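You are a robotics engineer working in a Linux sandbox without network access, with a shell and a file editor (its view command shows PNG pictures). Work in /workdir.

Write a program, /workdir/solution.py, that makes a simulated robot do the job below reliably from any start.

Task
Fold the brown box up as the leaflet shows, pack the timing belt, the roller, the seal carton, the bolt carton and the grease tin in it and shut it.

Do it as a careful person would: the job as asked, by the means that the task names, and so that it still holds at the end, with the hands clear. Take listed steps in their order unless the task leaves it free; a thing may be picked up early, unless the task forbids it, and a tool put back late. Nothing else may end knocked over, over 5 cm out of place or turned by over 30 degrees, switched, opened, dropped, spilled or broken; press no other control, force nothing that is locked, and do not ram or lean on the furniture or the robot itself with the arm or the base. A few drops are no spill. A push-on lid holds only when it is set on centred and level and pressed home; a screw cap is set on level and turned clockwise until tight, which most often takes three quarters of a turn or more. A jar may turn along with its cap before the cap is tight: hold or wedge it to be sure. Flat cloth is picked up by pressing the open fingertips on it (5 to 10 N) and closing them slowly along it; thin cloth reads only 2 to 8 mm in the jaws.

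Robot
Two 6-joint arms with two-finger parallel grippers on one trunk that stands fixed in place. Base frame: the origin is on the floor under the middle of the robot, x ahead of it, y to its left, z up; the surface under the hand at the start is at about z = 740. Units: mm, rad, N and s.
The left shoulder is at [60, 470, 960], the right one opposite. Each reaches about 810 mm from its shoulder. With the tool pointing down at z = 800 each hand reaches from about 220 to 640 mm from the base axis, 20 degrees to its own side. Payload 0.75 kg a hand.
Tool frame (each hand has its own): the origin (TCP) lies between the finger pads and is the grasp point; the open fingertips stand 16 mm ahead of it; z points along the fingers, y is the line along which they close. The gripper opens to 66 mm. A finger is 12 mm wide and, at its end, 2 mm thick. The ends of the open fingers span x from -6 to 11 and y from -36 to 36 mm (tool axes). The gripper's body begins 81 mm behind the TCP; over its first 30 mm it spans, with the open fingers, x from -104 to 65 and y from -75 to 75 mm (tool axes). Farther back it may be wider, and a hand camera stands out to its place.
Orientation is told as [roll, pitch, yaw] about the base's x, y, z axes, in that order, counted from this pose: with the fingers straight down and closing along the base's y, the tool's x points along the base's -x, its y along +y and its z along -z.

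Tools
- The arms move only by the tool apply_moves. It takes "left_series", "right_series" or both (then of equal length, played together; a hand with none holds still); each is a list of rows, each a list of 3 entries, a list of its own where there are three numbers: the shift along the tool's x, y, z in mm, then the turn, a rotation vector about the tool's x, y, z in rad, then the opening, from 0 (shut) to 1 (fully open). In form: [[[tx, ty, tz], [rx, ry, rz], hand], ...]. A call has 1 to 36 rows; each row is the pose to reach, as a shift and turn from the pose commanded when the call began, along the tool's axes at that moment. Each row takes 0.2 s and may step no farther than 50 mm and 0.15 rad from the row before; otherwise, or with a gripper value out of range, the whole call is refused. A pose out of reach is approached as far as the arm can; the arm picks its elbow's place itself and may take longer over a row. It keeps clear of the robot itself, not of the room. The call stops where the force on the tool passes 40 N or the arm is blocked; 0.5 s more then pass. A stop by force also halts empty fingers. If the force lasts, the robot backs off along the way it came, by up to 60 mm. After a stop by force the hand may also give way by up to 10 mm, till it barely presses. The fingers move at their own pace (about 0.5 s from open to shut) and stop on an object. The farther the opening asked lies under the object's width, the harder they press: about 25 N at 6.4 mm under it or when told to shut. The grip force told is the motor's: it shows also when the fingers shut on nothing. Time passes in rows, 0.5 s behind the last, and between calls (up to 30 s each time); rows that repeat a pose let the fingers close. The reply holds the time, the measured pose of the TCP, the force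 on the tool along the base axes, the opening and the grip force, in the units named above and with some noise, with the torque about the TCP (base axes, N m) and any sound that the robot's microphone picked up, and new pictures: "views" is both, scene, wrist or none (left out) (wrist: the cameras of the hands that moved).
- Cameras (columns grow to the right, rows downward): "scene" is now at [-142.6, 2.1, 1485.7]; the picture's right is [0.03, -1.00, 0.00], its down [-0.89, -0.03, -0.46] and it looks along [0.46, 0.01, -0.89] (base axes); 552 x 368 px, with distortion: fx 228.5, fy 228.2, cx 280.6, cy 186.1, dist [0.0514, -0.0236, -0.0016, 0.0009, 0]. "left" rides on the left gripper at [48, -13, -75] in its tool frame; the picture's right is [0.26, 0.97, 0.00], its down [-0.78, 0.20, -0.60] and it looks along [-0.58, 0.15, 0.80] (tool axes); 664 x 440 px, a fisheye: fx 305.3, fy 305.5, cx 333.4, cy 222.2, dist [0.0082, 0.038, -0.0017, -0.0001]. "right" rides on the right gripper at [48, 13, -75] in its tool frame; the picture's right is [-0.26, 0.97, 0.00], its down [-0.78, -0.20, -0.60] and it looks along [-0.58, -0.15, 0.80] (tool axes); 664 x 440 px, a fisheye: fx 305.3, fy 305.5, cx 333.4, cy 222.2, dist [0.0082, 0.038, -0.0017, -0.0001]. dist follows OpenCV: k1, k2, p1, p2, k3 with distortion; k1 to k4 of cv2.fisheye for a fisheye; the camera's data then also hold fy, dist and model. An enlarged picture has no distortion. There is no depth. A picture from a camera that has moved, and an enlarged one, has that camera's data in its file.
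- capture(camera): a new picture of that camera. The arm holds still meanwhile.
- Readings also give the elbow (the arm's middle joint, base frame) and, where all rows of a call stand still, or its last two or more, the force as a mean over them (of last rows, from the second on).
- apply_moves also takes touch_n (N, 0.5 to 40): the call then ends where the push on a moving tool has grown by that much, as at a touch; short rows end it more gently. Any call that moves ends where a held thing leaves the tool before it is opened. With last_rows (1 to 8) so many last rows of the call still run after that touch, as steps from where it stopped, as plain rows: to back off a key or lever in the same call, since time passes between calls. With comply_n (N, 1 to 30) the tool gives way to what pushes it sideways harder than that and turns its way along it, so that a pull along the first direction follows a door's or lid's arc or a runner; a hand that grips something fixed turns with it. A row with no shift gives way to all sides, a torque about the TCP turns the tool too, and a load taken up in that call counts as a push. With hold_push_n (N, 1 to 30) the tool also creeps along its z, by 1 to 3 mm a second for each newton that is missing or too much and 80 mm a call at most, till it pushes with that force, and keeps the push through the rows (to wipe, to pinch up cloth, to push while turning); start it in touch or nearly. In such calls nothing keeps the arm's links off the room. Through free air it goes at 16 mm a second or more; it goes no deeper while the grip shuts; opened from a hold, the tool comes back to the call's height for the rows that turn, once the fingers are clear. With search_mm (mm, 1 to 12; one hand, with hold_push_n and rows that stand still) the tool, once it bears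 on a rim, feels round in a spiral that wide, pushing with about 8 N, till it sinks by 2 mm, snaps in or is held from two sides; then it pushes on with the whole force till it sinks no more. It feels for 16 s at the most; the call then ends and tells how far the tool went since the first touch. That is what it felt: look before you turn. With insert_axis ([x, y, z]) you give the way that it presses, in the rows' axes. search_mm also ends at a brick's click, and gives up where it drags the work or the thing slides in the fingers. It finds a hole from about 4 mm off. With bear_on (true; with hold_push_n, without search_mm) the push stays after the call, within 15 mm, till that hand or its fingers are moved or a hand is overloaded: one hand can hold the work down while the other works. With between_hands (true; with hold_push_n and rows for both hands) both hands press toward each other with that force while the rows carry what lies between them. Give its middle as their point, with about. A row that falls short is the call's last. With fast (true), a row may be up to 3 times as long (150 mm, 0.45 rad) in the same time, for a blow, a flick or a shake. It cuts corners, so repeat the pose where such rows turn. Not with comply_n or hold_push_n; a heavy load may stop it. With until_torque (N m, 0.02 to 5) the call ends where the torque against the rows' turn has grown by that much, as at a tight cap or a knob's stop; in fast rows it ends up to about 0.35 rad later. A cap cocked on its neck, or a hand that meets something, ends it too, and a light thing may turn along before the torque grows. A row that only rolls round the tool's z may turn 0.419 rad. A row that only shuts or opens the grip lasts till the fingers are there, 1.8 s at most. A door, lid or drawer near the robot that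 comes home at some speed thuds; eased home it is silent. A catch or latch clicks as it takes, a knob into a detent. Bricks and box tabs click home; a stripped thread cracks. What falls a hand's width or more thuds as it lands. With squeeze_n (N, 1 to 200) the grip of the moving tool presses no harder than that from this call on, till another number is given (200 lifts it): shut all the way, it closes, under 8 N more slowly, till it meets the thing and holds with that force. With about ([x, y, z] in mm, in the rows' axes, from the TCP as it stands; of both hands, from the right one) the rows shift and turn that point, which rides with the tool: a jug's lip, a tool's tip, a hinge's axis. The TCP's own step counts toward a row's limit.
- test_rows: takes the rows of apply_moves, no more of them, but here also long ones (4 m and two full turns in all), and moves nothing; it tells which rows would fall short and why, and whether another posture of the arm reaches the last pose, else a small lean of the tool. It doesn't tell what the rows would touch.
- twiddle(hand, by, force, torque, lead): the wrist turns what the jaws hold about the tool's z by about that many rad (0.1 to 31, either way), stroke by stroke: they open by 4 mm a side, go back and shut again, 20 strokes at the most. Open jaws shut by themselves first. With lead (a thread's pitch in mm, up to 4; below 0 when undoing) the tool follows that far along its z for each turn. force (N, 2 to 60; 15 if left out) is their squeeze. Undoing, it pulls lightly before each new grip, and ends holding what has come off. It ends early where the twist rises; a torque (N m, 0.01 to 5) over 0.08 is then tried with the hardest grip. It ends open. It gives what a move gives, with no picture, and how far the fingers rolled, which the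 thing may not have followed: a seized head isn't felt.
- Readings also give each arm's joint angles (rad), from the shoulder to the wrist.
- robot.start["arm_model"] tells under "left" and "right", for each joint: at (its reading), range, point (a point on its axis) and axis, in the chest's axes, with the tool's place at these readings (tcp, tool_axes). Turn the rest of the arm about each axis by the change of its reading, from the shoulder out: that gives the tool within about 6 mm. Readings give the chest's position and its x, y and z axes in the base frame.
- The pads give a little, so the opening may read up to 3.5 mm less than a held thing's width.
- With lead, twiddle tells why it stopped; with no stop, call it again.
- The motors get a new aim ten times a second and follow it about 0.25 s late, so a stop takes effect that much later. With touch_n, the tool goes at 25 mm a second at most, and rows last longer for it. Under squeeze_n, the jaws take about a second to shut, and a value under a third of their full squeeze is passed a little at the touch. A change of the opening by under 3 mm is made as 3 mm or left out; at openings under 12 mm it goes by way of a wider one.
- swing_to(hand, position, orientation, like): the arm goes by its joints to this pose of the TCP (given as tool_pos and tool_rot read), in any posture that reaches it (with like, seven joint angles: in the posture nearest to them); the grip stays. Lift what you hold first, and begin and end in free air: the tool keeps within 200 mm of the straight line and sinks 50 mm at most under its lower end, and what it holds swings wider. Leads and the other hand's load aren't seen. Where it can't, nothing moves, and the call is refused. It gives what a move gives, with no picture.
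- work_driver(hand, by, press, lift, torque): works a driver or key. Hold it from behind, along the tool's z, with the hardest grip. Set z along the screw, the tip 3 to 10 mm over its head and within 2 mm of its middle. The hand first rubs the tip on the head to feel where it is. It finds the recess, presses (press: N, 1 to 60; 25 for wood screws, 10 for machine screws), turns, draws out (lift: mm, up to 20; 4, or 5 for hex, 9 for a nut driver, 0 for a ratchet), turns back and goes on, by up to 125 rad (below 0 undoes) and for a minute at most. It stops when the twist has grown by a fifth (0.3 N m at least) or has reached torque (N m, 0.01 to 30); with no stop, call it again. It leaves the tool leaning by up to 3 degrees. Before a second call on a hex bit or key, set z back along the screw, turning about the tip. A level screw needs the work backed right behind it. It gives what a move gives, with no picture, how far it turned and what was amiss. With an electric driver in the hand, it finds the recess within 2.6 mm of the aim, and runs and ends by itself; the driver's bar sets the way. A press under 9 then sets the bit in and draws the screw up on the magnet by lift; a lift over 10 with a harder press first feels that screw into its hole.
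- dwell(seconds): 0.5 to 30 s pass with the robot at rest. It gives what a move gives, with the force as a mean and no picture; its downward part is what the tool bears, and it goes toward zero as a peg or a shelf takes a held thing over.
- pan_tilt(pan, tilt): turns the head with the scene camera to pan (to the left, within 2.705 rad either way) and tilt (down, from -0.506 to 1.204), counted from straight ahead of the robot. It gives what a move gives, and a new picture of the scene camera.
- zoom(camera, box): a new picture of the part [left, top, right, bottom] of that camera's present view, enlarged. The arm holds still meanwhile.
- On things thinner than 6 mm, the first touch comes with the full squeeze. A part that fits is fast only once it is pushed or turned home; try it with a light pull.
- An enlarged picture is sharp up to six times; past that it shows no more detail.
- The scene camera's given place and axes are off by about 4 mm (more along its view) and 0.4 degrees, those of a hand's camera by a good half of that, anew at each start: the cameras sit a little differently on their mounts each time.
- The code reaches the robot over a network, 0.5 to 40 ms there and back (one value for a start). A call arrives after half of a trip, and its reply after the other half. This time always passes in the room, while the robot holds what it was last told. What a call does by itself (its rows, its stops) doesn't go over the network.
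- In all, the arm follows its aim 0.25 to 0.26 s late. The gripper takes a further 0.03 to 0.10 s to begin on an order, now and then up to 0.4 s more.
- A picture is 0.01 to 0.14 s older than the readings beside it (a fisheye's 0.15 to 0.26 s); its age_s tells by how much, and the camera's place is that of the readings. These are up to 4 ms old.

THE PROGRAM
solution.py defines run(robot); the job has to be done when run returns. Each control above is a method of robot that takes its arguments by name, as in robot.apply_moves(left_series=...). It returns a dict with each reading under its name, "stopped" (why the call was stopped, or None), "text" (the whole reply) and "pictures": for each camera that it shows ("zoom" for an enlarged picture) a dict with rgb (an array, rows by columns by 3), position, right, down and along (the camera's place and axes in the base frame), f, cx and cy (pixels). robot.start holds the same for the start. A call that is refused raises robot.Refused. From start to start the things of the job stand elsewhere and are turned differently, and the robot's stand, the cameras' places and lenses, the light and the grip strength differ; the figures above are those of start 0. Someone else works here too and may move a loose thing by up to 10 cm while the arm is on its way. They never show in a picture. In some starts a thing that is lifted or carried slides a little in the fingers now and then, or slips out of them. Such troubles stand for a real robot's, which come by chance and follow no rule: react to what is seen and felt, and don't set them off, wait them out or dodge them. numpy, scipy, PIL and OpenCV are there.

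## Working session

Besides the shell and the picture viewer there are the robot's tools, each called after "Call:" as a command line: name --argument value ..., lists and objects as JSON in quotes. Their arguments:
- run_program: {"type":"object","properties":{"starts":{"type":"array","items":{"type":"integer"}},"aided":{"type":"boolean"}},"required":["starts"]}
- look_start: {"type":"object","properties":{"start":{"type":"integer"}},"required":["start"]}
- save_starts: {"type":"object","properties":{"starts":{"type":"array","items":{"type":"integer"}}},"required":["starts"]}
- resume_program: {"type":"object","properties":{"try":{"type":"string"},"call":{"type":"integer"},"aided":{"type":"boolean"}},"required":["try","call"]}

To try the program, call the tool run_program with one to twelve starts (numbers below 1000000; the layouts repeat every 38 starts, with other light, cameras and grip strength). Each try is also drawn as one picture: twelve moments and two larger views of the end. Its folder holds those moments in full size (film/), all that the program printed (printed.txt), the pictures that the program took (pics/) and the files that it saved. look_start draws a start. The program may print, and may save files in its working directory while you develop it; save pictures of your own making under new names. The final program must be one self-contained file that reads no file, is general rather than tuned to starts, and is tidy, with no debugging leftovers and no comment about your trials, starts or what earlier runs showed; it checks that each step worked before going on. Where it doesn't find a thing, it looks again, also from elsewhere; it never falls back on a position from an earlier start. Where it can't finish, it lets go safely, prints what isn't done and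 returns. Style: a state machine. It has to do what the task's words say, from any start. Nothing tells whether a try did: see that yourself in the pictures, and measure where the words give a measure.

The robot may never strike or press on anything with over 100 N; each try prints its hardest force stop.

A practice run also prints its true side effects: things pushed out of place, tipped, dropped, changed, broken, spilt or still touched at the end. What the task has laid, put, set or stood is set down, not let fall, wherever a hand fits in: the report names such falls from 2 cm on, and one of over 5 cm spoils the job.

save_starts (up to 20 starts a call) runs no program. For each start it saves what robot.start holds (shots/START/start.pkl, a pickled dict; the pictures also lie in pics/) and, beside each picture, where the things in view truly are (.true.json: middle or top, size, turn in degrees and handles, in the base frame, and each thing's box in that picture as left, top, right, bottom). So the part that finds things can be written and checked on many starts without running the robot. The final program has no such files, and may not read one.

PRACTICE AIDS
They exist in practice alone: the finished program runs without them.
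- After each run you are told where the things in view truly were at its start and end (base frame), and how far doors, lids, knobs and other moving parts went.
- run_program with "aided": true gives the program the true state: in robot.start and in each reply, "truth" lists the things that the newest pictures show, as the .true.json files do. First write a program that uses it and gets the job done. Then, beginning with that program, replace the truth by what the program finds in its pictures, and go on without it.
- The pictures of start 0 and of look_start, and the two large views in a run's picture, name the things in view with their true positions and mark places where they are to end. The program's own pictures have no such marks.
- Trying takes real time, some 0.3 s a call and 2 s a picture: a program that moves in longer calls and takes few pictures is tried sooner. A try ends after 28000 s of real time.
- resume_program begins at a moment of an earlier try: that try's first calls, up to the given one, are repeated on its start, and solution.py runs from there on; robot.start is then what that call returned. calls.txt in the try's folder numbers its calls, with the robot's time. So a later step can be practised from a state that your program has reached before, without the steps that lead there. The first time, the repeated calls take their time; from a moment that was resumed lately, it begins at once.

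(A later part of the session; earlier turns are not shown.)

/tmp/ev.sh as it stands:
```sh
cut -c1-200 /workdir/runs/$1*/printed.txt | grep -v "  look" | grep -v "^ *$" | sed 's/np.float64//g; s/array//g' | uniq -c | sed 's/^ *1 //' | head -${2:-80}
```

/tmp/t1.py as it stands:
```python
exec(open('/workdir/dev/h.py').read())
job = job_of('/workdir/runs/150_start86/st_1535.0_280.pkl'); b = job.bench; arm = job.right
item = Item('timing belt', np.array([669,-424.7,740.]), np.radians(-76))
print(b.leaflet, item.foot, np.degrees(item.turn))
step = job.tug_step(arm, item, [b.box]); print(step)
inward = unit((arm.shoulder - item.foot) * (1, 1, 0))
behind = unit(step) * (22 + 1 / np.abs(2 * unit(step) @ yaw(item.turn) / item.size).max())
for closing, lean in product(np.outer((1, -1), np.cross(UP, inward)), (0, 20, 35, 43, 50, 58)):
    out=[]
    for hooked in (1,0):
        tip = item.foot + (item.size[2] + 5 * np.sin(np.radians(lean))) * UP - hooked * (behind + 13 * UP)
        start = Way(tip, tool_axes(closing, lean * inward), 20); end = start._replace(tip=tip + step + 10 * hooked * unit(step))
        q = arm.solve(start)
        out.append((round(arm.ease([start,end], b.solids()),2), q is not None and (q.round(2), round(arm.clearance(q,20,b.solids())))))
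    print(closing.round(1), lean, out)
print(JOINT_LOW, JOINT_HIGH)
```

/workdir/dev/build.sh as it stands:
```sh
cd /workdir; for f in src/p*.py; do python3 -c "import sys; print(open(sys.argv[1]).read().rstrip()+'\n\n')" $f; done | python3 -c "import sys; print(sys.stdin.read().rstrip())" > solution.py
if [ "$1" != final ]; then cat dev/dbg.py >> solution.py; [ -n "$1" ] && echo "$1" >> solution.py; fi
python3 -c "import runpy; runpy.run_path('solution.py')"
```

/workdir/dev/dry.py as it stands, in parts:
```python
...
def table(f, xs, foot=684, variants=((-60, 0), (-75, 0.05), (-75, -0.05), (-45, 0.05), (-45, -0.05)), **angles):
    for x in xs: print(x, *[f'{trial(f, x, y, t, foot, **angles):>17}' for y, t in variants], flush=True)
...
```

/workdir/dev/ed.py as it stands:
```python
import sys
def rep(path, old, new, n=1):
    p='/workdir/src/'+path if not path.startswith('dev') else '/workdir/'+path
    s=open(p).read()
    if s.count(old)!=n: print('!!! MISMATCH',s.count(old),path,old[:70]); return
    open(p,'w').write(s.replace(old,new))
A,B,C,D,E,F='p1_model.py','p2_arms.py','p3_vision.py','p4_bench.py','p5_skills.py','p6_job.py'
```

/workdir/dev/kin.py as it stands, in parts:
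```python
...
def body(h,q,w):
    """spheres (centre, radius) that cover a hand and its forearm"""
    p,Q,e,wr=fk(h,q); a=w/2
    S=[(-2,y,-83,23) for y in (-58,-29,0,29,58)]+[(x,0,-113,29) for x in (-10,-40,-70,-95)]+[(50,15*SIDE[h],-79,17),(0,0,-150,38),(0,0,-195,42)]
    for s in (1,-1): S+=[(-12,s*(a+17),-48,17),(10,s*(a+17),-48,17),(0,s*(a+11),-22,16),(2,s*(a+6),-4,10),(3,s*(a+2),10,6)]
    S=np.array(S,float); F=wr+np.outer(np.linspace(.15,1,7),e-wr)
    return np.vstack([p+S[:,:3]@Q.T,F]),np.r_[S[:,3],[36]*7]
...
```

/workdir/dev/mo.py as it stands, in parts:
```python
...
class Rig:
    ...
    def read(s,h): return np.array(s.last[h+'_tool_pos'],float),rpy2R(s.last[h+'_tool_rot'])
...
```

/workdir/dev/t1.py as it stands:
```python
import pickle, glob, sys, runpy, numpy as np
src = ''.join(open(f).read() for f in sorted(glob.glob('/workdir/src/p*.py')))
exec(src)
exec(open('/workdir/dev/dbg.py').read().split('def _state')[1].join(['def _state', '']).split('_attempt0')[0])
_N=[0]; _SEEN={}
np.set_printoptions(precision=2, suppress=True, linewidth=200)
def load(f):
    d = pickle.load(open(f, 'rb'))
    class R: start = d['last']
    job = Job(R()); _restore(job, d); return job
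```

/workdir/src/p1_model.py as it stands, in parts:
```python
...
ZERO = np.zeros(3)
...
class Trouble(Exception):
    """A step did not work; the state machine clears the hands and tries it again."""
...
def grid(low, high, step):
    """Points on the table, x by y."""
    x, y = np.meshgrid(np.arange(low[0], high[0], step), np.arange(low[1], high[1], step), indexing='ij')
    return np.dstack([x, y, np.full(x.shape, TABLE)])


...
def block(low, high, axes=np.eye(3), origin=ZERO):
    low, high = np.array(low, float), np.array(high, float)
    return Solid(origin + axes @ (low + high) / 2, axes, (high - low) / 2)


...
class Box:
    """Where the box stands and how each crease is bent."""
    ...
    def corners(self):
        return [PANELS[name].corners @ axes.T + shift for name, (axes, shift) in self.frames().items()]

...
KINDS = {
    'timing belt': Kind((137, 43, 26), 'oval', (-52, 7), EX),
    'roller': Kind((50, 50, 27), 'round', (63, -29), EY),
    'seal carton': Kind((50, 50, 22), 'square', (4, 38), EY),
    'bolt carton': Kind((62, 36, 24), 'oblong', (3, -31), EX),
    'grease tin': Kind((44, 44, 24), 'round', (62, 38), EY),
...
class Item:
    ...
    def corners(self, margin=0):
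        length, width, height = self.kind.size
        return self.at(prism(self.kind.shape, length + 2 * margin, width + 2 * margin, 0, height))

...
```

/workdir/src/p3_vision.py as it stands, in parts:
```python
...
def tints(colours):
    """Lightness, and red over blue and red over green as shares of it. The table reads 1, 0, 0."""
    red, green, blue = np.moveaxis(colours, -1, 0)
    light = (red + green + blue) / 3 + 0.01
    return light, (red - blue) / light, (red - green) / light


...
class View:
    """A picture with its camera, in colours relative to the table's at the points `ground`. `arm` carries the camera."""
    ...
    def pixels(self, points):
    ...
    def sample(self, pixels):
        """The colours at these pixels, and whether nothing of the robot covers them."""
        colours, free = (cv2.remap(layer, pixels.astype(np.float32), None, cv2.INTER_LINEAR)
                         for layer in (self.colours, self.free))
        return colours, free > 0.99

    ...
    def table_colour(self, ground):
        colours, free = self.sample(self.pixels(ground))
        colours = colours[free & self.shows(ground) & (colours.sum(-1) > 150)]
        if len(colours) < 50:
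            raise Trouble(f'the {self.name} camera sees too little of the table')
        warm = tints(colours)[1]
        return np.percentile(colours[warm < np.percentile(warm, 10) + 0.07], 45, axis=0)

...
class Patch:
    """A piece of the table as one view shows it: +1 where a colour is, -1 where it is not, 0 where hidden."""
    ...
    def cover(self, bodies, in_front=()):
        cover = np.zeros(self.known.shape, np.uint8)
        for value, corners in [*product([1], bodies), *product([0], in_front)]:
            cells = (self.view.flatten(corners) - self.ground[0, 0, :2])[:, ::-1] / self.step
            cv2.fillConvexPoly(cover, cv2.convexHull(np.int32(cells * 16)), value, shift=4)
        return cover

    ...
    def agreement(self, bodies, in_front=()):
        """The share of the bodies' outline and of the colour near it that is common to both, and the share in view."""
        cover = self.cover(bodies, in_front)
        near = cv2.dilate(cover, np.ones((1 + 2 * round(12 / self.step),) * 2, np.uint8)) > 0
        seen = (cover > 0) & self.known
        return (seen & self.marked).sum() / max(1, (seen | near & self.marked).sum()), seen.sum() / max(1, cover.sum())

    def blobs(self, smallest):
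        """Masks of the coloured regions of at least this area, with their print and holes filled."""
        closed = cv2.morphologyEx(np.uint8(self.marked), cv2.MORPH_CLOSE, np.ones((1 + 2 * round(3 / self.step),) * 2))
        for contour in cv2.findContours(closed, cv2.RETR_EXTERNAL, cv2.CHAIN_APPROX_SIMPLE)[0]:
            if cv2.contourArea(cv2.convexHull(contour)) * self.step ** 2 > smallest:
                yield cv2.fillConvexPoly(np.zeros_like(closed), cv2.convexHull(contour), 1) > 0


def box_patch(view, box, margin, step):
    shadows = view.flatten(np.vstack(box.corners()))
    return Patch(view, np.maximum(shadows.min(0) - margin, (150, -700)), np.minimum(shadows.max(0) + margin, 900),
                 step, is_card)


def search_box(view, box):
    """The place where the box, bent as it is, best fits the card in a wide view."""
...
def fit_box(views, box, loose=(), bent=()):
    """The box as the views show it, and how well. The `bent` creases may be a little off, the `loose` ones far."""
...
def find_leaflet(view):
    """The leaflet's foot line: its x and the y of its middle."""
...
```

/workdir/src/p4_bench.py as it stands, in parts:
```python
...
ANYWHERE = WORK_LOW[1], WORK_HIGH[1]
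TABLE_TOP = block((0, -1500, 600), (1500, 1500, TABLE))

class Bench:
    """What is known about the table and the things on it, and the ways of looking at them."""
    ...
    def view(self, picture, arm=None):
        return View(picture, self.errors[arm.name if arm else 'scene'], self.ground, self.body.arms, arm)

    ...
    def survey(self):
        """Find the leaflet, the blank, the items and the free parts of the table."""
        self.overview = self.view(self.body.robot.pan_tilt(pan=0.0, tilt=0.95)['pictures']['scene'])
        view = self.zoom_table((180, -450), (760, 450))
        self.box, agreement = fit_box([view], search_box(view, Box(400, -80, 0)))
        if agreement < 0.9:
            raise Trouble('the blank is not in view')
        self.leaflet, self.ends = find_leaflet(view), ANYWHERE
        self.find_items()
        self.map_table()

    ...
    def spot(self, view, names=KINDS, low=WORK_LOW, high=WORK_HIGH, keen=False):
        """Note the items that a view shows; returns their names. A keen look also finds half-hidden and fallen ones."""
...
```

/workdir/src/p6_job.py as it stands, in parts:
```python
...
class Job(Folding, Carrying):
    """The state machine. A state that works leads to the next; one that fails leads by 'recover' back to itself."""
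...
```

```bash
cd /workdir && ls runs/174_start188/pics | head -12; sed -n 1,62p src/p3_vision.py; sed -n 64,82p src/p3_vision.py; sed -n 132,153p src/p3_vision.py; sed -n 200,292p src/p3_vision.py
```

```text
000_left.json
000_left.png
000_right.json
000_right.png
000_scene.json
000_scene.png
006_scene.json
006_scene.png
007_zoom.json
007_zoom.png
008_scene.json
008_scene.png
# ------------------------------------------------------------------------------------------- pictures

# Where the open fingers stand in the right hand's picture, in rad from its middle; the left one is mirrored.
OWN_FINGERS = ([(-0.35, -0.22), (-0.25, -0.11), (-0.36, 0.8), (-1.2, 0.8), (-1.2, 0.09), (-0.79, 0.08)],
               [(0.26, -0.38), (1.2, -0.35), (1.2, 0.8), (0.73, 0.8), (0.26, -0.22)])

Edges = namedtuple('Edges', 'panels flat normals pixels')


def tints(colours):
    """Lightness, and red over blue and red over green as shares of it. The table reads 1, 0, 0."""
    red, green, blue = np.moveaxis(colours, -1, 0)
    light = (red + green + blue) / 3 + 0.01
    return light, (red - blue) / light, (red - green) / light


def is_card(light, warm, red):
    return (light > 0.4) & (warm > 0.22) & (warm < 0.95) & (red > 0.15 * warm) & (red < 0.7 * warm)


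def is_table(light, warm, red):
    return (light > 0.55) & (light < 1.5) & (abs(warm) < 0.13) & (abs(red) < 0.1)


def is_paper(light, warm, red):
    return (light > 1.35) & (abs(warm) < 0.25) & (abs(red) < 0.12)


def is_metal(light, warm, red):
    return (light > 0.4) & (warm < 0.22)


def is_black(light, warm, red):
    return (light < 0.5) & (abs(warm) * light < 0.08)


def is_green(light, warm, red):
    return (light > 0.3) & (red < -0.10) & (red < warm - 0.02)


def is_red(light, warm, red):
    return (light > 0.3) & (red > 0.5) & (red > 0.75 * warm)


def is_yellow(light, warm, red):
    in_glare = (warm > 0.18) & (red < -0.025)
    return (light > 0.5) & (warm - 2 * red > 0.27) & (red > -0.15) & ((warm > 0.33) | in_glare)


# The part of an item that is told by its colour, and the colour of a band round it.
Mark = namedtuple('Mark', 'test corners label', defaults=(None,))
MARKS = {
    'timing belt': Mark(is_black, prism('oval', 137, 43, 0, 26), is_paper),
    'roller': Mark(is_green, prism('round', 35, 35, 26, 27)),
    'seal carton': Mark(is_red, prism('square', 50, 50, 0, 22)),
    'bolt carton': Mark(is_yellow, prism('oblong', 62, 36, 0, 24)),
    'grease tin': Mark(is_green, prism('round', 44, 44, 16, 24)),
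}
TIPPED_MARKS = {**MARKS, 'timing belt': Mark(is_paper, prism('oblong', 56, 1, 0, 26) + 21 * EY)}
# An item that lies on its lid is told by its bare bottom in the box, and by the lid's rim elsewhere.
BARE_MARKS = {'grease tin': Mark(is_metal, prism('round', 42, 42, 0, 1))}

class View:
    """A picture with its camera, in colours relative to the table's at the points `ground`. `arm` carries the camera."""

    def __init__(self, picture, errors, ground, arms, arm):
        self.arm, self.name, self.nearest = arm, arm.name if arm else 'scene', 0
        self.focal = np.array([picture['f'], picture.get('fy', picture['f'])])
        self.centre, self.lens = np.array([picture['cx'], picture['cy']]), picture.get('dist', np.zeros(5))
        u, _, v = np.linalg.svd(np.column_stack([picture['right'], picture['down'], picture['along']]))
        self.given = np.array(picture['position'], float), u @ v
        if arm:
            self.joints = arm.joints() - arm.offsets
            place, axes = arm.forward(self.joints)[:2]
            self.given = (self.given[0] - place) @ axes, axes.T @ self.given[1]
        self.correct(errors)
        self.free = self.unhidden(picture['rgb'].shape[:2], [other for other in arms if other is not arm])
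        self.colours = cv2.GaussianBlur(picture['rgb'].astype(np.float32), (0, 0), 0.6)
        self.colours /= self.table_colour(ground)

    def correct(self, errors):
    def sample(self, pixels):
        """The colours at these pixels, and whether nothing of the robot covers them."""
        colours, free = (cv2.remap(layer, pixels.astype(np.float32), None, cv2.INTER_LINEAR)
                         for layer in (self.colours, self.free))
        return colours, free > 0.99

    def shows(self, ground):
        """Whether points on the table are in front of the robot's platform and not seen too flatly."""
        edge = self.flatten(np.array([PLATFORM_EDGE + 8, 0, PLATFORM_TOP]))[0]
        reach = np.linalg.norm(ground[..., :2] - self.place[:2], axis=-1)
        return (ground[..., 0] > max(edge, self.nearest)) & (reach < 2.2 * (self.place[2] - TABLE))

    def table_colour(self, ground):
        colours, free = self.sample(self.pixels(ground))
        colours = colours[free & self.shows(ground) & (colours.sum(-1) > 150)]
        if len(colours) < 50:
            raise Trouble(f'the {self.name} camera sees too little of the table')
        warm = tints(colours)[1]
        return np.percentile(colours[warm < np.percentile(warm, 10) + 0.07], 45, axis=0)

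    # ---- the box's outline


class Patch:
    """A piece of the table as one view shows it: +1 where a colour is, -1 where it is not, 0 where hidden."""

    def __init__(self, view, low, high, step, test):
        self.view, self.step, self.ground = view, step, grid(low, high, step)
        colours, free = view.sample(view.pixels(self.ground))
        tint = tints(colours)
        self.marked = test(*tint)
        self.known = free & view.shows(self.ground) & (self.marked | (tint[0] > 0.4))
        self.marked &= self.known
        self.votes = self.vote()

    def vote(self):
        return cv2.GaussianBlur(np.float32(2 * self.marked - 1) * self.known, (0, 0), 1.2) * self.step ** 2

    def cover(self, bodies, in_front=()):
        cover = np.zeros(self.known.shape, np.uint8)
        for value, corners in [*product([1], bodies), *product([0], in_front)]:
            cells = (self.view.flatten(corners) - self.ground[0, 0, :2])[:, ::-1] / self.step
            cv2.fillConvexPoly(cover, cv2.convexHull(np.int32(cells * 16)), value, shift=4)
        return cover

    def score(self, bodies, in_front=()):
        return self.votes[self.cover(bodies, in_front) > 0].sum()

    def agreement(self, bodies, in_front=()):
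        """The share of the bodies' outline and of the colour near it that is common to both, and the share in view."""
        cover = self.cover(bodies, in_front)
        near = cv2.dilate(cover, np.ones((1 + 2 * round(12 / self.step),) * 2, np.uint8)) > 0
        seen = (cover > 0) & self.known
        return (seen & self.marked).sum() / max(1, (seen | near & self.marked).sum()), seen.sum() / max(1, cover.sum())

    def blobs(self, smallest):
        """Masks of the coloured regions of at least this area, with their print and holes filled."""
        closed = cv2.morphologyEx(np.uint8(self.marked), cv2.MORPH_CLOSE, np.ones((1 + 2 * round(3 / self.step),) * 2))
        for contour in cv2.findContours(closed, cv2.RETR_EXTERNAL, cv2.CHAIN_APPROX_SIMPLE)[0]:
            if cv2.contourArea(cv2.convexHull(contour)) * self.step ** 2 > smallest:
                yield cv2.fillConvexPoly(np.zeros_like(closed), cv2.convexHull(contour), 1) > 0


def box_patch(view, box, margin, step):
    shadows = view.flatten(np.vstack(box.corners()))
    return Patch(view, np.maximum(shadows.min(0) - margin, (150, -700)), np.minimum(shadows.max(0) + margin, 900),
                 step, is_card)


def search_box(view, box):
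    """The place where the box, bent as it is, best fits the card in a wide view."""
    patch, best = box_patch(view, box, 320, 4), []
    for turn in np.radians(np.arange(-48, 49, 4)):
        turned = box.changed((0, 0, turn - box.place[2]))
        cover = patch.cover(turned.corners())
        shape = 1.5 * np.float32(cover) - 0.5 * cv2.dilate(cover, np.ones((9, 9)))
        anchor = np.int32((box.place[:2] - patch.ground[0, 0, :2]) / 4)
        scores = cv2.filter2D(patch.votes, -1, shape, anchor=tuple(anchor[::-1].tolist()), borderType=cv2.BORDER_CONSTANT)
        cell = np.unravel_index(scores.argmax(), scores.shape)
        best.append((scores.max(), turned.changed(np.r_[(cell - anchor) * 4, 0])))
    return max(best, key=lambda entry: entry[0])[1]


def fit_box(views, box, loose=(), bent=()):
    """The box as the views show it, and how well. The `bent` creases may be a little off, the `loose` ones far."""
    patches, expected = [box_patch(view, box, 70, 2) for view in views], box.angles

    def score(trial):
        corners = trial.corners()
        return (sum(patch.score(corners) for patch in patches)
                - 0.05 * sum((trial.angles[name] - expected[name]) ** 2 for name in loose))

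    for chain, steps in (FRONT, (10, 18, 15)), (BACK, (10, 10)):
        if set(chain) <= set(loose):
            shapes = product(*(range(0, 91, step) for step in steps))
            box = max((box.changed(angles=zip(chain, shape)) for shape in shapes), key=score)
    for _ in range(2):
        for name in loose:
            angles = np.arange(-48 if 'ear' in name else 0, 113, 4)
            box = max((box.changed(angles={name: angle}) for angle in angles), key=score)
        box = box.changed(climb(lambda by: score(box.changed(by)), ZERO, (4, 4, 0.02)))
    names = [name for name in PANELS if name in loose or name in bent]
    spread = np.r_[5, 5, 0.02, [8 if name in loose else 1.5 for name in names]]

    def varied(x):
        return box.changed(x[:3], {name: box.angles[name] + by for name, by in zip(names, x[3:])})

    change = np.zeros(len(spread))
    for reach in (8, 5, 3):
        edges = [view.edges(varied(change), reach) for view in views]
        change = estimate(lambda x: misfit(varied(x), views, edges), spread, reach / 4, change)
    box = varied(change)
    return box, patches[0].agreement(box.corners())[0]
```

View /workdir/runs/174_start188/pics/007_zoom.png

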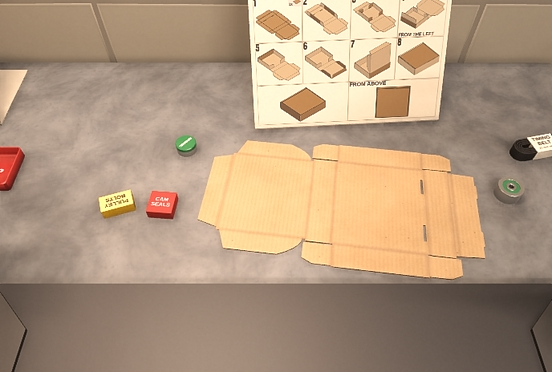

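```bash
cd /workdir && cat runs/174_start188/pics/007_zoom.json | head -c 700; echo; ls dev | head -80 | tr '\n' ' '; ls shots | wc -l
```

```text
{"position": [-133.6, -0.1, 1495.2], "right": [-0.001, -1.0, 0.0], "down": [-0.814, 0.0008, -0.5808], "along": [0.5808, -0.0006, -0.814], "f": 461.9, "cx": 277.4, "cy": 197.3, "age_s": 0.039}
a10.py a11.py a12.py a13.py a14.py a15.py a16.py a17.py a5.py a6.py a7.py a8.py a9.py b1.py b2.py b3.py b4.py base.py build.sh c1.py cal_obs.pkl cam.py col.py craft dbg.py drop.py dry.py e1.py e10.py e11.py e12.py e13.py e14.py e15.py e16.py e17.py e18.py e19.py e2.py e20.py e21.py e22.py e23.py e24.py e25.py e26.py e27.py e28.py e29.py e3.py e30.py e31.py e32.py e33.py e34.py e35.py e36.py e37.py e38.py e39.py e4.py e40.py e41.py e5.py e6.py e7.py e8.py e9.py ed.py ev.sh final_154.py final_161.py final_163.py final_166.py final_173.py fold.py g.sh glare.py glare2.py h.py 86
```

```bash
cd /workdir && cat > /tmp/c.py <<'E'
exec(open('/workdir/dev/t1.py').read())
import json
from PIL import Image
def pic(f):
    d=json.load(open(f[:-3]+'json')); d['rgb']=np.array(Image.open(f).convert('RGB')); return d
ground=grid((230,-480),(800,560),6)
p=pic('/workdir/runs/174_start188/pics/007_zoom.png')
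v=View(p,np.zeros(6),ground,[],None)
box=Box(391,-202,np.radians(-7))
patch=box_patch(v,box,70,2); cover=cv2.erode(patch.cover(box.corners()),np.ones((5,5)))>0
col,_=v.sample(v.pixels(patch.ground)); raw=cv2.remap(p['rgb'],v.pixels(patch.ground).astype(np.float32),None,cv2.INTER_LINEAR)
print('raw card',np.percentile(raw[cover],[5,50,95],axis=0))
t=np.array(tints(col)); print('card',np.percentile(t[:,cover],[2,10,50,90,98],axis=1).T)
tb=(cv2.dilate(np.uint8(cover),np.ones((15,15)))==0)&patch.known&(patch.ground[...,0]>240)&(patch.ground[...,0]<590)
print('raw table',np.percentile(raw[tb],[5,50,95],axis=0)); print('table',np.percentile(t[:,tb],[2,10,50,90,98],axis=1).T)
print(patch.agreement(box.corners()), fit_box([v],search_box(v,Box(400,-80,0)))[1])
Image.fromarray(np.uint8(patch.marked[::-1,::-1]*200+cover[::-1,::-1]*55)).save('/tmp/m.png')
E
python3 /tmp/c.py
```

```text
Traceback (most recent call last):
  File "/tmp/c.py", line 8, in <module>
    v=View(p,np.zeros(6),ground,[],None)
  File "<string>", line 727, in __init__
  File "<string>", line 762, in unhidden
ValueError: need at least one array to concatenate
```

```bash
cd /workdir && sed -i 's/^ground=/View.unhidden=lambda s,shape,arms: np.ones(shape,np.float32)\nground=/' /tmp/c.py && python3 /tmp/c.py
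```

```text
raw card [[237. 178. 121.]
 [254. 203. 140.]
 [255. 220. 157.]]
card [[1.09 1.17 1.27 1.33 1.35]
 [0.22 0.25 0.34 0.43 0.44]
 [0.02 0.03 0.11 0.18 0.19]]
raw table [[130. 116.  98.]
 [165. 146. 130.]
 [213. 187. 168.]]
table [[ 0.65  0.81  0.95  1.2   1.24]
 [-0.09 -0.01  0.    0.02  0.26]
 [-0.34 -0.01  0.    0.01  0.25]]
(np.float64(0.8090643274853802), np.float64(1.0)) 0.8206575533024799
```

```bash
cd /workdir && sed -n 153,198p src/p3_vision.py; cat > /tmp/c2.py <<'E'
exec(open('/workdir/dev/t1.py').read())
import json, os, re
from PIL import Image
from multiprocessing import Pool
def pic(f):
    d=json.load(open(f[:-3]+'json')); d['rgb']=np.array(Image.open(f).convert('RGB')); return d
View.unhidden=lambda s,shape,arms: np.ones(shape,np.float32)
ground=grid((230,-480),(800,560),6)
by={}
for d in sorted(glob.glob('/workdir/runs/1[4-7]*_start*')):
    z=sorted(glob.glob(d+'/pics/00*_zoom.png'))
    if z and os.path.exists(d+'/pics/000_left.png'): by[int(d.split('start')[1])]=z[0]
def one(k):
    p=pic(by[k]); v=View(p,np.zeros(6),ground,[],None)
    box,q=fit_box([v],search_box(v,Box(400,-80,0)))
    patch=box_patch(v,box,70,2); cover=cv2.erode(patch.cover(box.corners()),np.ones((5,5)))>0; cover&=patch.known
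    raw=cv2.remap(p['rgb'],v.pixels(patch.ground).astype(np.float32),None,cv2.INTER_LINEAR)
    t=np.array(tints(v.sample(v.pixels(patch.ground))[0]))
    tab=np.median(p['rgb'].reshape(-1,3)/ (v.colours.reshape(-1,3)+1e-3),0)
    return k,q,tab.round(),(raw[cover][:,0]>250).mean(),np.percentile(t[1,cover],2),np.percentile(t[2,cover]/t[1,cover],2),np.percentile((t[1]-t[2])[cover],[2,98])
if __name__=='__main__':
    pickle.dump(by,open('/tmp/by.pkl','wb'))
    R=Pool(os.cpu_count()).map(one,sorted(by)); print(len(R),os.cpu_count())
    for r in sorted(R,key=lambda r:r[1])[:8]+sorted(R,key=lambda r:-r[3])[:8]: print(r[0],'q %.3f'%r[1],r[2],'clip %.2f warm %.2f ratio %.2f'%r[3:6],r[6])
    T=np.array([r[2] for r in R]); print(np.percentile(T.mean(1),[0,5,50,95,100]),np.percentile(T[:,0]/T[:,2],[0,5,50,95,100]),np.percentile(T[:,0],[50,90,95,100]))
E
python3 /tmp/c2.py
```

```text
    def rim(self, box):
        """Points on the box's silhouette: their panels, their flat coordinates, their shadows, the way out."""
        rows, polygons = [], []
        for index, (panel, corners) in enumerate(zip(PANELS.values(), box.corners())):
            ring = hull(self.flatten(corners))
            polygons.append(self.flatten(corners[ring]))
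            for a, b, out in zip(ring, np.roll(ring, -1), outward(polygons[-1])):
                length = np.linalg.norm(corners[b] - corners[a])
                share = np.arange(3, length - 2.5, 4)[:, None] / length
                rows.append(np.hstack([share * 0 + index, panel.corners[a] + share * (panel.corners[b] - panel.corners[a]),
                                       self.flatten(corners[a] + share * (corners[b] - corners[a])), share * 0 + out]))
        rows = np.vstack(rows)
        for polygon, step in product(polygons, (1, 5)):
            rows = rows[outside(polygon, rows[:, 4:6] + step * rows[:, 6:]) > 0]
        rows = rows[self.shows(rows[:, 4:6])]
        return rows[:, 0].astype(int), rows[:, 1:4], rows[:, 4:6], rows[:, 6:]

    def edges(self, box, reach):
        """Where the card ends in the picture, within `reach` pixels of where it is expected to."""
        panels, flat, shadows, out = self.rim(box)
        if not len(panels):
            return Edges(panels, flat, shadows, shadows)
        here, along, beyond = (self.pixels(np.c_[shadows + step, np.full(len(out), TABLE)])
                               for step in (0, out[:, ::-1] * (1, -1), out))
        normals = (along - here)[:, ::-1] * (1, -1) / np.linalg.norm(along - here, axis=1)[:, None]
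        normals *= np.sign((normals * (beyond - here)).sum(1))[:, None]
        steps, each = np.arange(-reach - 3, reach + 3.1, 0.5), np.arange(len(here))
        colours, free = self.sample(here[:, None] + normals[:, None] * steps[:, None])
        fall = -gaussian_filter1d(colours[..., 0] - colours[..., 2], 1.5, axis=1, order=1)
        peak = 6 + np.argmax((fall * np.roll(free, 6, 1) * np.roll(free, -6, 1))[:, 6:-6], axis=1)
        before, top, after = (fall[each, peak + k] for k in (-1, 0, 1))
        shift = (before - after) / (2 * (before - 2 * top + after) - 1e-9)
        light, warm, _ = tints(colours[each, peak + 6])
        good = (free[each, peak - 6] & free[each, peak + 6] & is_card(*tints(colours[each, peak - 6]))
                & (warm < 0.2) & (light > 0.45) & (abs(shift) < 1))
        found = here + normals * (steps[peak] + shift / 2)[:, None]
        return Edges(panels[good], flat[good], normals[good], found[good])


def misfit(box, views, edges):
    """How many pixels the model's edges lie from the ones that were found."""
    axes, shifts = (np.array(part) for part in zip(*box.frames().values()))
    return np.concatenate([
        ((view.pixels(np.einsum('nij,nj->ni', axes[e.panels], e.flat) + shifts[e.panels]) - e.pixels) * e.normals).sum(1)
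        for view, e in zip(views, edges)])
152 2
188 q 0.821 [175. 155. 139.] clip 0.77 warm 0.23 ratio 0.06 [0.19 0.26]
89 q 0.964 [109. 110. 110.] clip 0.00 warm 0.33 ratio 0.43 [0.18 0.27]
146 q 0.969 [111. 112. 111.] clip 0.00 warm 0.37 ratio 0.42 [0.21 0.28]
90 q 0.971 [133. 128. 127.] clip 0.00 warm 0.34 ratio 0.41 [0.19 0.27]
191 q 0.973 [119. 117. 112.] clip 0.00 warm 0.35 ratio 0.44 [0.19 0.27]
45 q 0.973 [100.  95.  87.] clip 0.00 warm 0.41 ratio 0.41 [0.23 0.29]
59 q 0.974 [122. 114. 108.] clip 0.00 warm 0.37 ratio 0.41 [0.21 0.27]
127 q 0.974 [138. 141. 136.] clip 0.01 warm 0.35 ratio 0.41 [0.19 0.26]
188 q 0.821 [175. 155. 139.] clip 0.77 warm 0.23 ratio 0.06 [0.19 0.26]
62 q 0.986 [145. 131. 121.] clip 0.29 warm 0.37 ratio 0.37 [0.22 0.27]
114 q 0.990 [144. 137. 131.] clip 0.23 warm 0.39 ratio 0.40 [0.23 0.27]
189 q 0.994 [137. 134. 126.] clip 0.17 warm 0.41 ratio 0.43 [0.23 0.27]
112 q 0.992 [149. 143. 131.] clip 0.05 warm 0.36 ratio 0.39 [0.21 0.26]
137 q 0.993 [136. 124. 114.] clip 0.05 warm 0.39 ratio 0.41 [0.22 0.27]
186 q 0.995 [135. 132. 125.] clip 0.04 warm 0.41 ratio 0.44 [0.22 0.27]
190 q 0.990 [142. 137. 130.] clip 0.04 warm 0.40 ratio 0.42 [0.23 0.27]
[ 85.33  95.03 113.17 135.6  156.33] [0.87 0.95 1.06 1.19 1.26] [116.   136.   139.45 175.  ]
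```

```bash
cd /workdir && cat dev/glare2.py | head -40; cat dev/ev.sh; cat > /tmp/e.py <<'E'
exec(open('/workdir/dev/ed.py').read())
rep(C,'''        self.colours /= self.table_colour(ground)
''','''        clipped = self.colours > 245
        self.colours /= self.table_colour(ground)
        red, green, blue = np.moveaxis(self.colours, -1, 0)
        washed_out = clipped[..., 0] & ~clipped[..., 1] & (blue > 0.7 * green)     # card or paper in strong light
        red[washed_out] = np.maximum(red, green + 0.8 * (green - blue))[washed_out]
''')
E
python3 /tmp/e.py; python3 /tmp/c.py
```

```text
import glob, re
from multiprocessing import Pool
exec(''.join(open(f).read() for f in sorted(glob.glob('/workdir/src/p[123]*.py'))))
from PIL import Image
def one(p):
    im = cv2.GaussianBlur(np.array(Image.open(p).convert('RGB')).astype(np.float32), (0, 0), 0.6)
    c = im[::4, ::4].reshape(-1, 3); c = c[c.sum(1) > 200]
    w = tints(c)[1]
    keep = c[(abs(w) < 0.45) & (abs(tints(c)[2]) < 0.15)]
    if len(keep) < 1000: return None
    w = tints(keep)[1]
    tab = np.percentile(keep[w < np.percentile(w, 10) + 0.07], 45, axis=0)
    L, W, R = tints(im / tab)
    base = (L > 0.5) & (W - 2 * R > 0.27) & (R > -0.15)
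    old, new = base & (W > 0.33), is_yellow(L, W, R)
    extra = cv2.morphologyEx(np.uint8(new & ~old), cv2.MORPH_OPEN, np.ones((3, 3)))
    n, lab, st, cen = cv2.connectedComponentsWithStats(extra)
    if n < 2: return (0, p, None)
    i = 1 + np.argmax(st[1:, 4])
    return (int(st[i, 4]), p, cen[i].round().tolist(), [round(float(np.median(v[lab == i])), 2) for v in (L, W, R)])
if __name__ == '__main__':
    files = [p for run in ('156', '161', '162') for p in glob.glob(f'runs/{run}_start*/pics/*.png')]
    with Pool(8) as pool: res = sorted((r for r in pool.map(one, files, 40) if r), key=lambda r: -r[0])
    print(len(res), 'pictures; with extra blob > 50 px:', sum(r[0] > 50 for r in res), '> 300 px:', sum(r[0] > 300 for r in res))
    for r in res[:7]: print(r)
# ev.sh RUN [width]: notable events
grep -v '^ *$' /workdir/runs/$1/printed.txt | grep -E '^(Failed|Not done|The box|final|Trace|.*Error)|NOTE|drag\[|tug\[|MISSING|^==' | grep -v "held thing" | sed -E 's/\(the readings.*//; s/  +/ /g; s/stopped in row [0-9]+ //; s/ @call / @/' | awk '/^==/{h=$0; next} {if(h!=""){printf "%s:\n", h; h=""} print}' | cut -c1-${2:-140}
raw card [[237. 178. 121.]
 [254. 203. 140.]
 [255. 220. 157.]]
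card [[1.09 1.18 1.3  1.4  1.42]
 [0.27 0.38 0.41 0.45 0.46]
 [0.1  0.17 0.18 0.2  0.21]]
raw table [[130. 116.  98.]
 [165. 146. 130.]
 [213. 187. 168.]]
table [[ 0.65  0.81  0.95  1.2   1.24]
 [-0.09 -0.01  0.    0.02  0.26]
 [-0.34 -0.01  0.    0.01  0.25]]
(np.float64(0.9522328548644338), np.float64(1.0)) 0.9631085091025744
```

```bash
cd /workdir && cat > /tmp/c3.py <<'E'
exec(open('/workdir/dev/t1.py').read())
import json, os, re
from PIL import Image
from multiprocessing import Pool
from types import SimpleNamespace as NS
def pic(f,g=1):
    d=json.load(open(f[:-3]+'json')); d['rgb']=np.uint8(np.clip(np.array(Image.open(f).convert('RGB'))*g,0,255)); return d
View.unhidden=lambda s,shape,arms: np.ones(shape,np.float32)
by=pickle.load(open('/tmp/by.pkl','rb'))
TARGETS={'bright warm':(190,165,146),'bright':(172,172,168),'bright cool':(150,165,180),'dark warm':(78,68,58),'dark cool':(62,70,78)}
def survey(k,g):
    z=sorted(glob.glob(os.path.dirname(by[k])+'/0[01]*_zoom.png'))[:3]
    b=Bench(NS(arms=[])); v=b.view(pic(z[0],g))
    b.box,q=fit_box([v],search_box(v,Box(400,-80,0)))
    try: b.leaflet=find_leaflet(v)
    except Trouble: return q,b.box.place,None,{},v
    for f in z[1:]: b.spot(b.view(pic(f,g)),[n for n in KINDS if n not in b.items])
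    return q,b.box.place,b.leaflet,{n:i.foot for n,i in b.items.items()},v
def one(k):
    q,pl,lf,it,v=survey(k,1); tab=np.median(pic(by[k])['rgb'].reshape(-1,3)/(v.colours.reshape(-1,3)+1e-3),0); out=[]
    if len(it)<5: out.append(f'{k} ref has {len(it)}')
    for n,t in TARGETS.items():
        q2,pl2,lf2,it2,_=survey(k,np.array(t)/tab)
        bad=[f'q={q2:.2f}']*int(q2<0.93)+['pose']*int(abs(pl2-pl)[:2].max()>1.5)+[f'leaflet {lf2 if lf2 is None else lf2-lf}']*int(lf2 is None or abs(lf2-lf).max()>6)+[m.split()[0] for m in it if lf2 is not None and (m not in it2 or abs(it2[m]-it[m]).max()>4)]
        if bad: out.append(f'{k} {n}: '+' '.join(bad))
    return out
if __name__=='__main__':
    ks=[k for k in sorted(by) if 137<=k<=148 or 175<=k<=198][::int(sys.argv[1])]
    for r in Pool(2).imap(one,ks):
        if r: print('; '.join(r),flush=True)
    print(len(ks),'starts')
E
time python3 /tmp/c3.py 2
```

```text
137 bright warm: q=0.67 leaflet None; 137 bright: q=0.74 pose
139 bright warm: leaflet None; 139 bright: q=0.79 pose
141 bright warm: pose leaflet None; 141 bright: q=0.77
143 bright warm: q=0.76 pose leaflet None; 143 bright: q=0.64 pose
145 bright warm: leaflet None; 145 bright: q=0.80 pose
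147 bright warm: q=0.91 pose leaflet None; 147 bright: q=0.69
175 bright warm: q=0.82 pose leaflet None; 175 bright: q=0.53 pose
177 bright warm: leaflet None; 177 bright: q=0.80
179 bright warm: q=0.84 leaflet None; 179 bright: q=0.51
181 bright warm: q=0.70 pose leaflet None; 181 bright: q=0.61 pose
183 bright warm: q=0.78 pose leaflet None; 183 bright: q=0.53 pose
185 bright warm: q=0.78 pose leaflet None; 185 bright: q=0.52 pose
187 bright warm: q=0.74 leaflet None; 187 bright: q=0.57 pose
189 bright warm: q=0.84 pose leaflet None; 189 bright: q=0.00 pose
191 bright warm: q=0.82 leaflet None; 191 bright: q=0.51 pose
193 bright warm: q=0.79 leaflet None; 193 bright: q=0.49 pose
195 bright warm: q=0.87 pose leaflet None; 195 bright: q=0.60 pose
197 bright warm: q=0.66 pose leaflet None; 197 bright: q=0.56 pose
18 starts
real	0m38.793s
user	1m9.272s
sys	0m6.011s
```

```bash
cd /workdir && sed -i "s/^TARGETS=.*/TARGETS={'w175':(175,155,139),'w165':(165,146,131),'n158':(158,158,155),'n150':(150,150,147),'c150':(138,152,166)}/" /tmp/c3.py && python3 /tmp/c3.py 2
```

```text
147 w175: pose
175 w175: pose leaflet [ 2. 60.]
183 w175: timing; 183 n158: q=0.93
185 w175: pose
189 w175: leaflet None
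195 w175: leaflet None; 195 w165: leaflet None; 195 n158: q=0.91
197 w175: leaflet None
18 starts
```

```bash
cd /workdir && cat > /tmp/e.py <<'E'
exec(open('/workdir/dev/ed.py').read())
rep(C,'''        self.colours = cv2.GaussianBlur(picture['rgb'].astype(np.float32), (0, 0), 0.6)
        clipped = self.colours > 245
        self.colours /= self.table_colour(ground)
        red, green, blue = np.moveaxis(self.colours, -1, 0)
        washed_out = clipped[..., 0] & ~clipped[..., 1] & (blue > 0.7 * green)     # card or paper in strong light
        red[washed_out] = np.maximum(red, green + 0.8 * (green - blue))[washed_out]
''','''        self.colours = cv2.GaussianBlur(picture['rgb'].astype(np.float32), (0, 0), 0.6)
        self.colours = unclipped(self.colours / self.table_colour(ground), self.colours > 245)
''')
rep(C,'''def is_card(light''','''def unclipped(colours, clipped):
    """The colours with what overexposure has cut from the green and the red of card and paper put back."""
    red, green, blue = np.moveaxis(colours, -1, 0)
    washed_out = clipped[..., 0] & (blue > 0.7 * green) & (green < 1.75)
    green = np.where(washed_out & clipped[..., 1], np.maximum(green, blue), green)
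    return np.dstack([np.where(washed_out, np.maximum(red, 1.8 * green - 0.8 * blue), red), green, blue])


def is_card(light''')
E
python3 /tmp/e.py; sed -i "s/^TARGETS=.*/TARGETS={'w190':(190,165,146),'n172':(172,172,168),'w175':(175,155,139),'n158':(158,158,155),'c150':(150,165,180)}/" /tmp/c3.py && python3 /tmp/c3.py 2
```

```text
139 w190: timing
141 w190: pose
143 n172: pose
145 w190: timing
147 w190: pose; 147 w175: pose
175 w190: pose; 175 n172: pose; 175 w175: pose
177 w190: timing
183 w190: timing; 183 w175: timing
185 w190: pose timing; 185 w175: pose
187 w190: q=0.93 leaflet None
189 w190: q=0.84 pose leaflet None; 189 w175: leaflet None
191 w190: leaflet None
193 w190: pose; 193 w175: pose
195 w190: q=0.87 pose leaflet None; 195 n172: pose; 195 w175: leaflet None
197 w190: q=0.87 pose leaflet None; 197 w175: leaflet None
18 starts
```

```bash
cd /workdir && cat > /tmp/c4.py <<'E'
exec(open('/tmp/c3.py').read().split("if __name__")[0])
for k,t in ((189,'w175'),(195,'w175'),(175,'w175'),(185,'w175'),(183,'w175'),(189,'w190')):
    q,pl,lf,it,v=survey(k,1); tab=np.median(pic(by[k])['rgb'].reshape(-1,3)/(v.colours.reshape(-1,3)+1e-3),0)
    q2,pl2,lf2,it2,v2=survey(k,np.array(TARGETS[t])/tab)
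    P=Patch(v,(400,-450),(800,450),2,is_paper); blob=max(P.blobs(20000),key=np.sum)&P.marked
    f=lambda v: np.percentile(np.array(tints(v.sample(v.pixels(P.ground))[0]))[:,blob],[10,50,90],axis=1).T.round(2).tolist()
    print(k,t,tab.round(),round(q2,2),(pl2-pl)*(1,1,57.3),{m:it2.get(m,ZERO)[:2]-it[m][:2] for m in it if m[0]=='t'},'\n   ',f(v),'\n   ',f(v2))
E
python3 /tmp/c4.py
```

```text
189 w175 [137. 134. 126.] 0.98 [ 0.2  -1.43  0.1 ] {'timing belt': array([-627.84,  298.04])} 
    [[1.61, 1.8, 1.83], [0.06, 0.08, 0.12], [-0.02, -0.0, 0.03]] 
    [[0.95, 1.01, 1.04], [-0.0, 0.0, 0.11], [-0.0, 0.0, 0.06]]
195 w175 [112. 108.  98.] 0.96 [-0.09 -0.51  0.09] {'timing belt': array([-400.23,  384.43])} 
    [[1.65, 1.88, 1.91], [0.1, 0.11, 0.12], [0.03, 0.04, 0.04]] 
    [[0.93, 1.01, 1.03], [-0.0, 0.0, 0.14], [-0.0, 0.0, 0.07]]
175 w175 [118. 120. 121.] 0.98 [ 1.53 -0.17 -0.04] {'timing belt': array([ 0.53, -0.12])} 
    [[1.61, 1.74, 1.81], [0.08, 0.1, 0.11], [0.02, 0.03, 0.03]] 
    [[1.52, 1.63, 1.69], [-0.0, 0.01, 0.07], [-0.0, 0.0, 0.03]]
185 w175 [98. 95. 87.] 0.96 [ 2.37 -0.33 -0.22] {'timing belt': array([-0.89,  0.59])} 
    [[1.61, 1.81, 1.84], [0.11, 0.13, 0.14], [0.04, 0.05, 0.05]] 
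    [[1.51, 1.65, 1.68], [-0.0, 0.0, 0.08], [-0.01, -0.0, 0.03]]
183 w175 [86. 87. 87.] 0.99 [ 0.46 -0.12  0.2 ] {'timing belt': array([-631.81,  499.28])} 
    [[1.63, 1.9, 1.98], [0.14, 0.15, 0.16], [0.05, 0.05, 0.06]] 
    [[1.52, 1.7, 1.78], [-0.0, 0.0, 0.08], [-0.01, 0.0, 0.04]]
189 w190 [137. 134. 126.] 0.84 [  29.78 -360.32  -45.03] {'timing belt': array([-627.84,  298.04])} 
    [[1.61, 1.8, 1.83], [0.06, 0.08, 0.12], [-0.02, -0.0, 0.03]] 
    [[0.96, 1.01, 1.04], [-0.0, 0.0, 0.14], [-0.0, 0.0, 0.06]]
```

```bash
cd /workdir && cat > /tmp/e.py <<'E'
exec(open('/workdir/dev/ed.py').read())
rep(C,"(colours.sum(-1) > 150)]","(colours.sum(-1) > 150) & (colours.max(-1) < CLIPPED)]")
rep(C,"self.colours > 245)","self.colours > CLIPPED)")
rep(C,"Edges = namedtuple(","CLIPPED = 245     # a colour channel that reads more may be overexposed\n\nEdges = namedtuple(")
rep(C,"               [(0.26, -0.38), (1.2, -0.35), (1.2, 0.8), (0.73, 0.8), (0.26, -0.22)])\n\nCLIPPED","               [(0.26, -0.38), (1.2, -0.35), (1.2, 0.8), (0.73, 0.8), (0.26, -0.22)])\nCLIPPED")
E
python3 /tmp/e.py; sed -i 's/>1.5)/>2.5)/' /tmp/c3.py; python3 /tmp/c3.py 1
```

```text
147 w190: pose
178 n172: pose
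185 w190: pose; 185 w175: pose
188 ref has 4; 188 n158: q=0.81; 188 c150: q=0.80
193 w190: pose
36 starts
```

```bash
cd /workdir && sed -n 58,122p src/p6_job.py; sed -n 104,125p src/p3_vision.py
```

```text
    # ---- getting ready

    def survey(self):
        self.park()
        self.bench.survey()

    def calibrate(self):
        """Photograph the flat blank from many poses of each hand; this tells the joints' and cameras' errors."""
        bench, random = self.bench, np.random.default_rng(sum(self.failures.values()))
        views = [bench.look()]
        for arm, span in (self.right, (-170, 30)), (self.left, (30, 280)):
            ways, solids = [], bench.solids(box=True)
            for x, y, z, turn, way_of_lean, lean in random.uniform((-130, span[0], 60, -50, -25, 0),
                                                                   (110, span[1], 150, 140, 115, 40), (300, 6)):
                axes = tool_axes(np.r_[heading(90 + arm.sign * turn), 0], -lean * np.r_[heading(arm.sign * way_of_lean), 0])
                way = Way(bench.box.at(x, y, z), axes, OPEN)
                if len(ways) < 10 and arm.ease([way], solids, room=40) > 0.8:
                    ways.append(way)
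            for way in sorted(ways, key=lambda way: arm.solve(way)[5]):
                arm.travel(way, solids, margin=25)
                views.append(bench.wrist(arm))
            self.park(arm)
        before = bench.box
        bench.look()
        if np.linalg.norm(bench.box.origin - before.origin) > 3:
            raise Trouble('the blank has been moved')
        bench.box, bench.errors = fit_cameras(views, bench.box)
        for arm in self.body.arms:
            arm.set_offsets(bench.errors[arm.name][6:])
        bench.survey()

    def bring(self, goal, low, high, areas=()):
        """Drag the box to `goal` unless it stands between `low` and `high`; clear its way and these areas of items."""
        bench = self.bench
        for _ in range(12):
            self.park()
            bench.spot(bench.look())
            for name in sorted(KINDS.keys() - bench.items.keys()):
                self.locate(name)
            place = bench.box.place
            there = np.all((place >= low) & (place <= high))
            boxes = [bench.box.changed(share * (goal - place) * (not there)) for share in np.linspace(0.2, 1, 5)]
            in_way = [item for item in bench.items.values() if intrudes(item, boxes[-1], areas)
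                      or not there and any(intrudes(item, box, BLANK) for box in boxes)]
            if in_way:
                self.put_aside(self.locate(in_way[0].name), boxes)
            elif there:
                return
            else:
                self.drag(boxes[-1])
        raise Trouble('the box does not come to its place')

    def prepare(self, near=0, far=142, turn=0, farthest=406, landing=0):
        """Make room for folding work that reaches this far from the box's middle toward and away from the robot.

        A finger is to come down on the table as far as `landing` in front of the box's middle.
        """
        landing += self.bench.edge
        low, high = max(PLATFORM_EDGE + near, landing, 345), min(self.bench.leaflet[0] - far, max(farthest, landing + 14))
        low = min(low, high - 8)
        spare = min(7, (high - low) / 2)
        self.bring((np.clip(402, low + spare, high - spare), -60, turn), (low, -68, turn - 0.04), (high, -52, turn + 0.04),
                   ELBOW_ROOM)

        else:
            flat = seen[..., :2] / np.maximum(seen[..., 2:], 1)
            flat = flat * np.polyval([k[4], k[1], k[0], 1], np.minimum((flat ** 2).sum(-1, keepdims=True), 3))
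        return flat * self.focal + self.centre

    def flatten(self, points):
        """Where the rays through these points meet the table."""
        rays = points - self.place
        return self.place[:2] + rays[..., :2] * (TABLE - self.place[2]) / np.minimum(rays[..., 2:], -10)

    def unhidden(self, shape, arms):
        free = np.ones(shape, np.float32)
        if self.arm:
            free[:] = 0
            cv2.circle(free, tuple(self.centre.astype(int).tolist()), int(1.05 * self.focal[0]), 1, -1)
            for finger in OWN_FINGERS:
                cv2.fillPoly(free, [np.int32(finger * self.focal * (self.arm.sign, 1) + self.centre)], 0)
        ring = heading(np.arange(0, 360, 36)).T
        for *centre, radius in np.vstack([arm.spheres() for arm in arms]):
            ray = unit(centre - self.place)
            if ray @ self.axes[:, 2] > 0.3:
                across = unit(np.cross(ray, self.axes[:, 0]))
```

```bash
cd /workdir && cat > /tmp/e.py <<'E'
exec(open('/workdir/dev/ed.py').read())
rep(D,'''    def survey(self):
        """Find the leaflet, the blank, the items and the free parts of the table."""
        self.overview = self.view(self.body.robot.pan_tilt(pan=0.0, tilt=0.95)['pictures']['scene'])
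''','''    def survey(self, misses):
        """Find the leaflet, the blank, the items and the free parts of the table. After a miss, look from elsewhere."""
        pan, tilt = HEAD_POSES[misses % len(HEAD_POSES)]
        self.overview = self.view(self.body.robot.pan_tilt(pan=pan, tilt=tilt)['pictures']['scene'])
''')
rep(D,'''        if agreement < 0.9:
            raise Trouble('the blank is not in view')''','''        if agreement < (0.9 if misses < len(HEAD_POSES) else 0.8):
            raise Trouble('the blank is not in view')''')
rep(D,"TABLE_TOP = block(","HEAD_POSES = (0.0, 0.95), (0.1, 0.87), (-0.1, 1.03)     # pan and tilt\nTABLE_TOP = block(")
rep(F,"        self.bench.survey()\n","        self.bench.survey(self.failures['survey the table'])\n")
rep(F,"        bench.survey()\n","        self.survey()\n")
E
python3 /tmp/e.py; cat > dev/x8.py <<'E'
_init8 = Job.__init__
def _i8(s, robot):
    _init8(s, robot); s.failures['survey the table'] = 1 + int(abs(robot.start['left_tool_pos'][0]) * 10) % 2; print('head pose', s.failures['survey the table'])
Job.__init__ = _i8
E
sh dev/build.sh "MAX_FAIL=12;exec(open('/workdir/dev/x8.py').read())"; python3 - <<'E'
import pickle,glob
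for k in range(0,12):
    try: d=pickle.load(open(f'/workdir/shots/{k}/start.pkl','rb')); print(k, 1+int(abs(d['left_tool_pos'][0])*10)%2, end='; ')
    except Exception as e: pass
E
```

```text
0 1; 1 2; 2 1; 3 2; 4 1; 5 2; 6 1; 7 1; 8 2; 9 2; 10 1; 11 1; 
```

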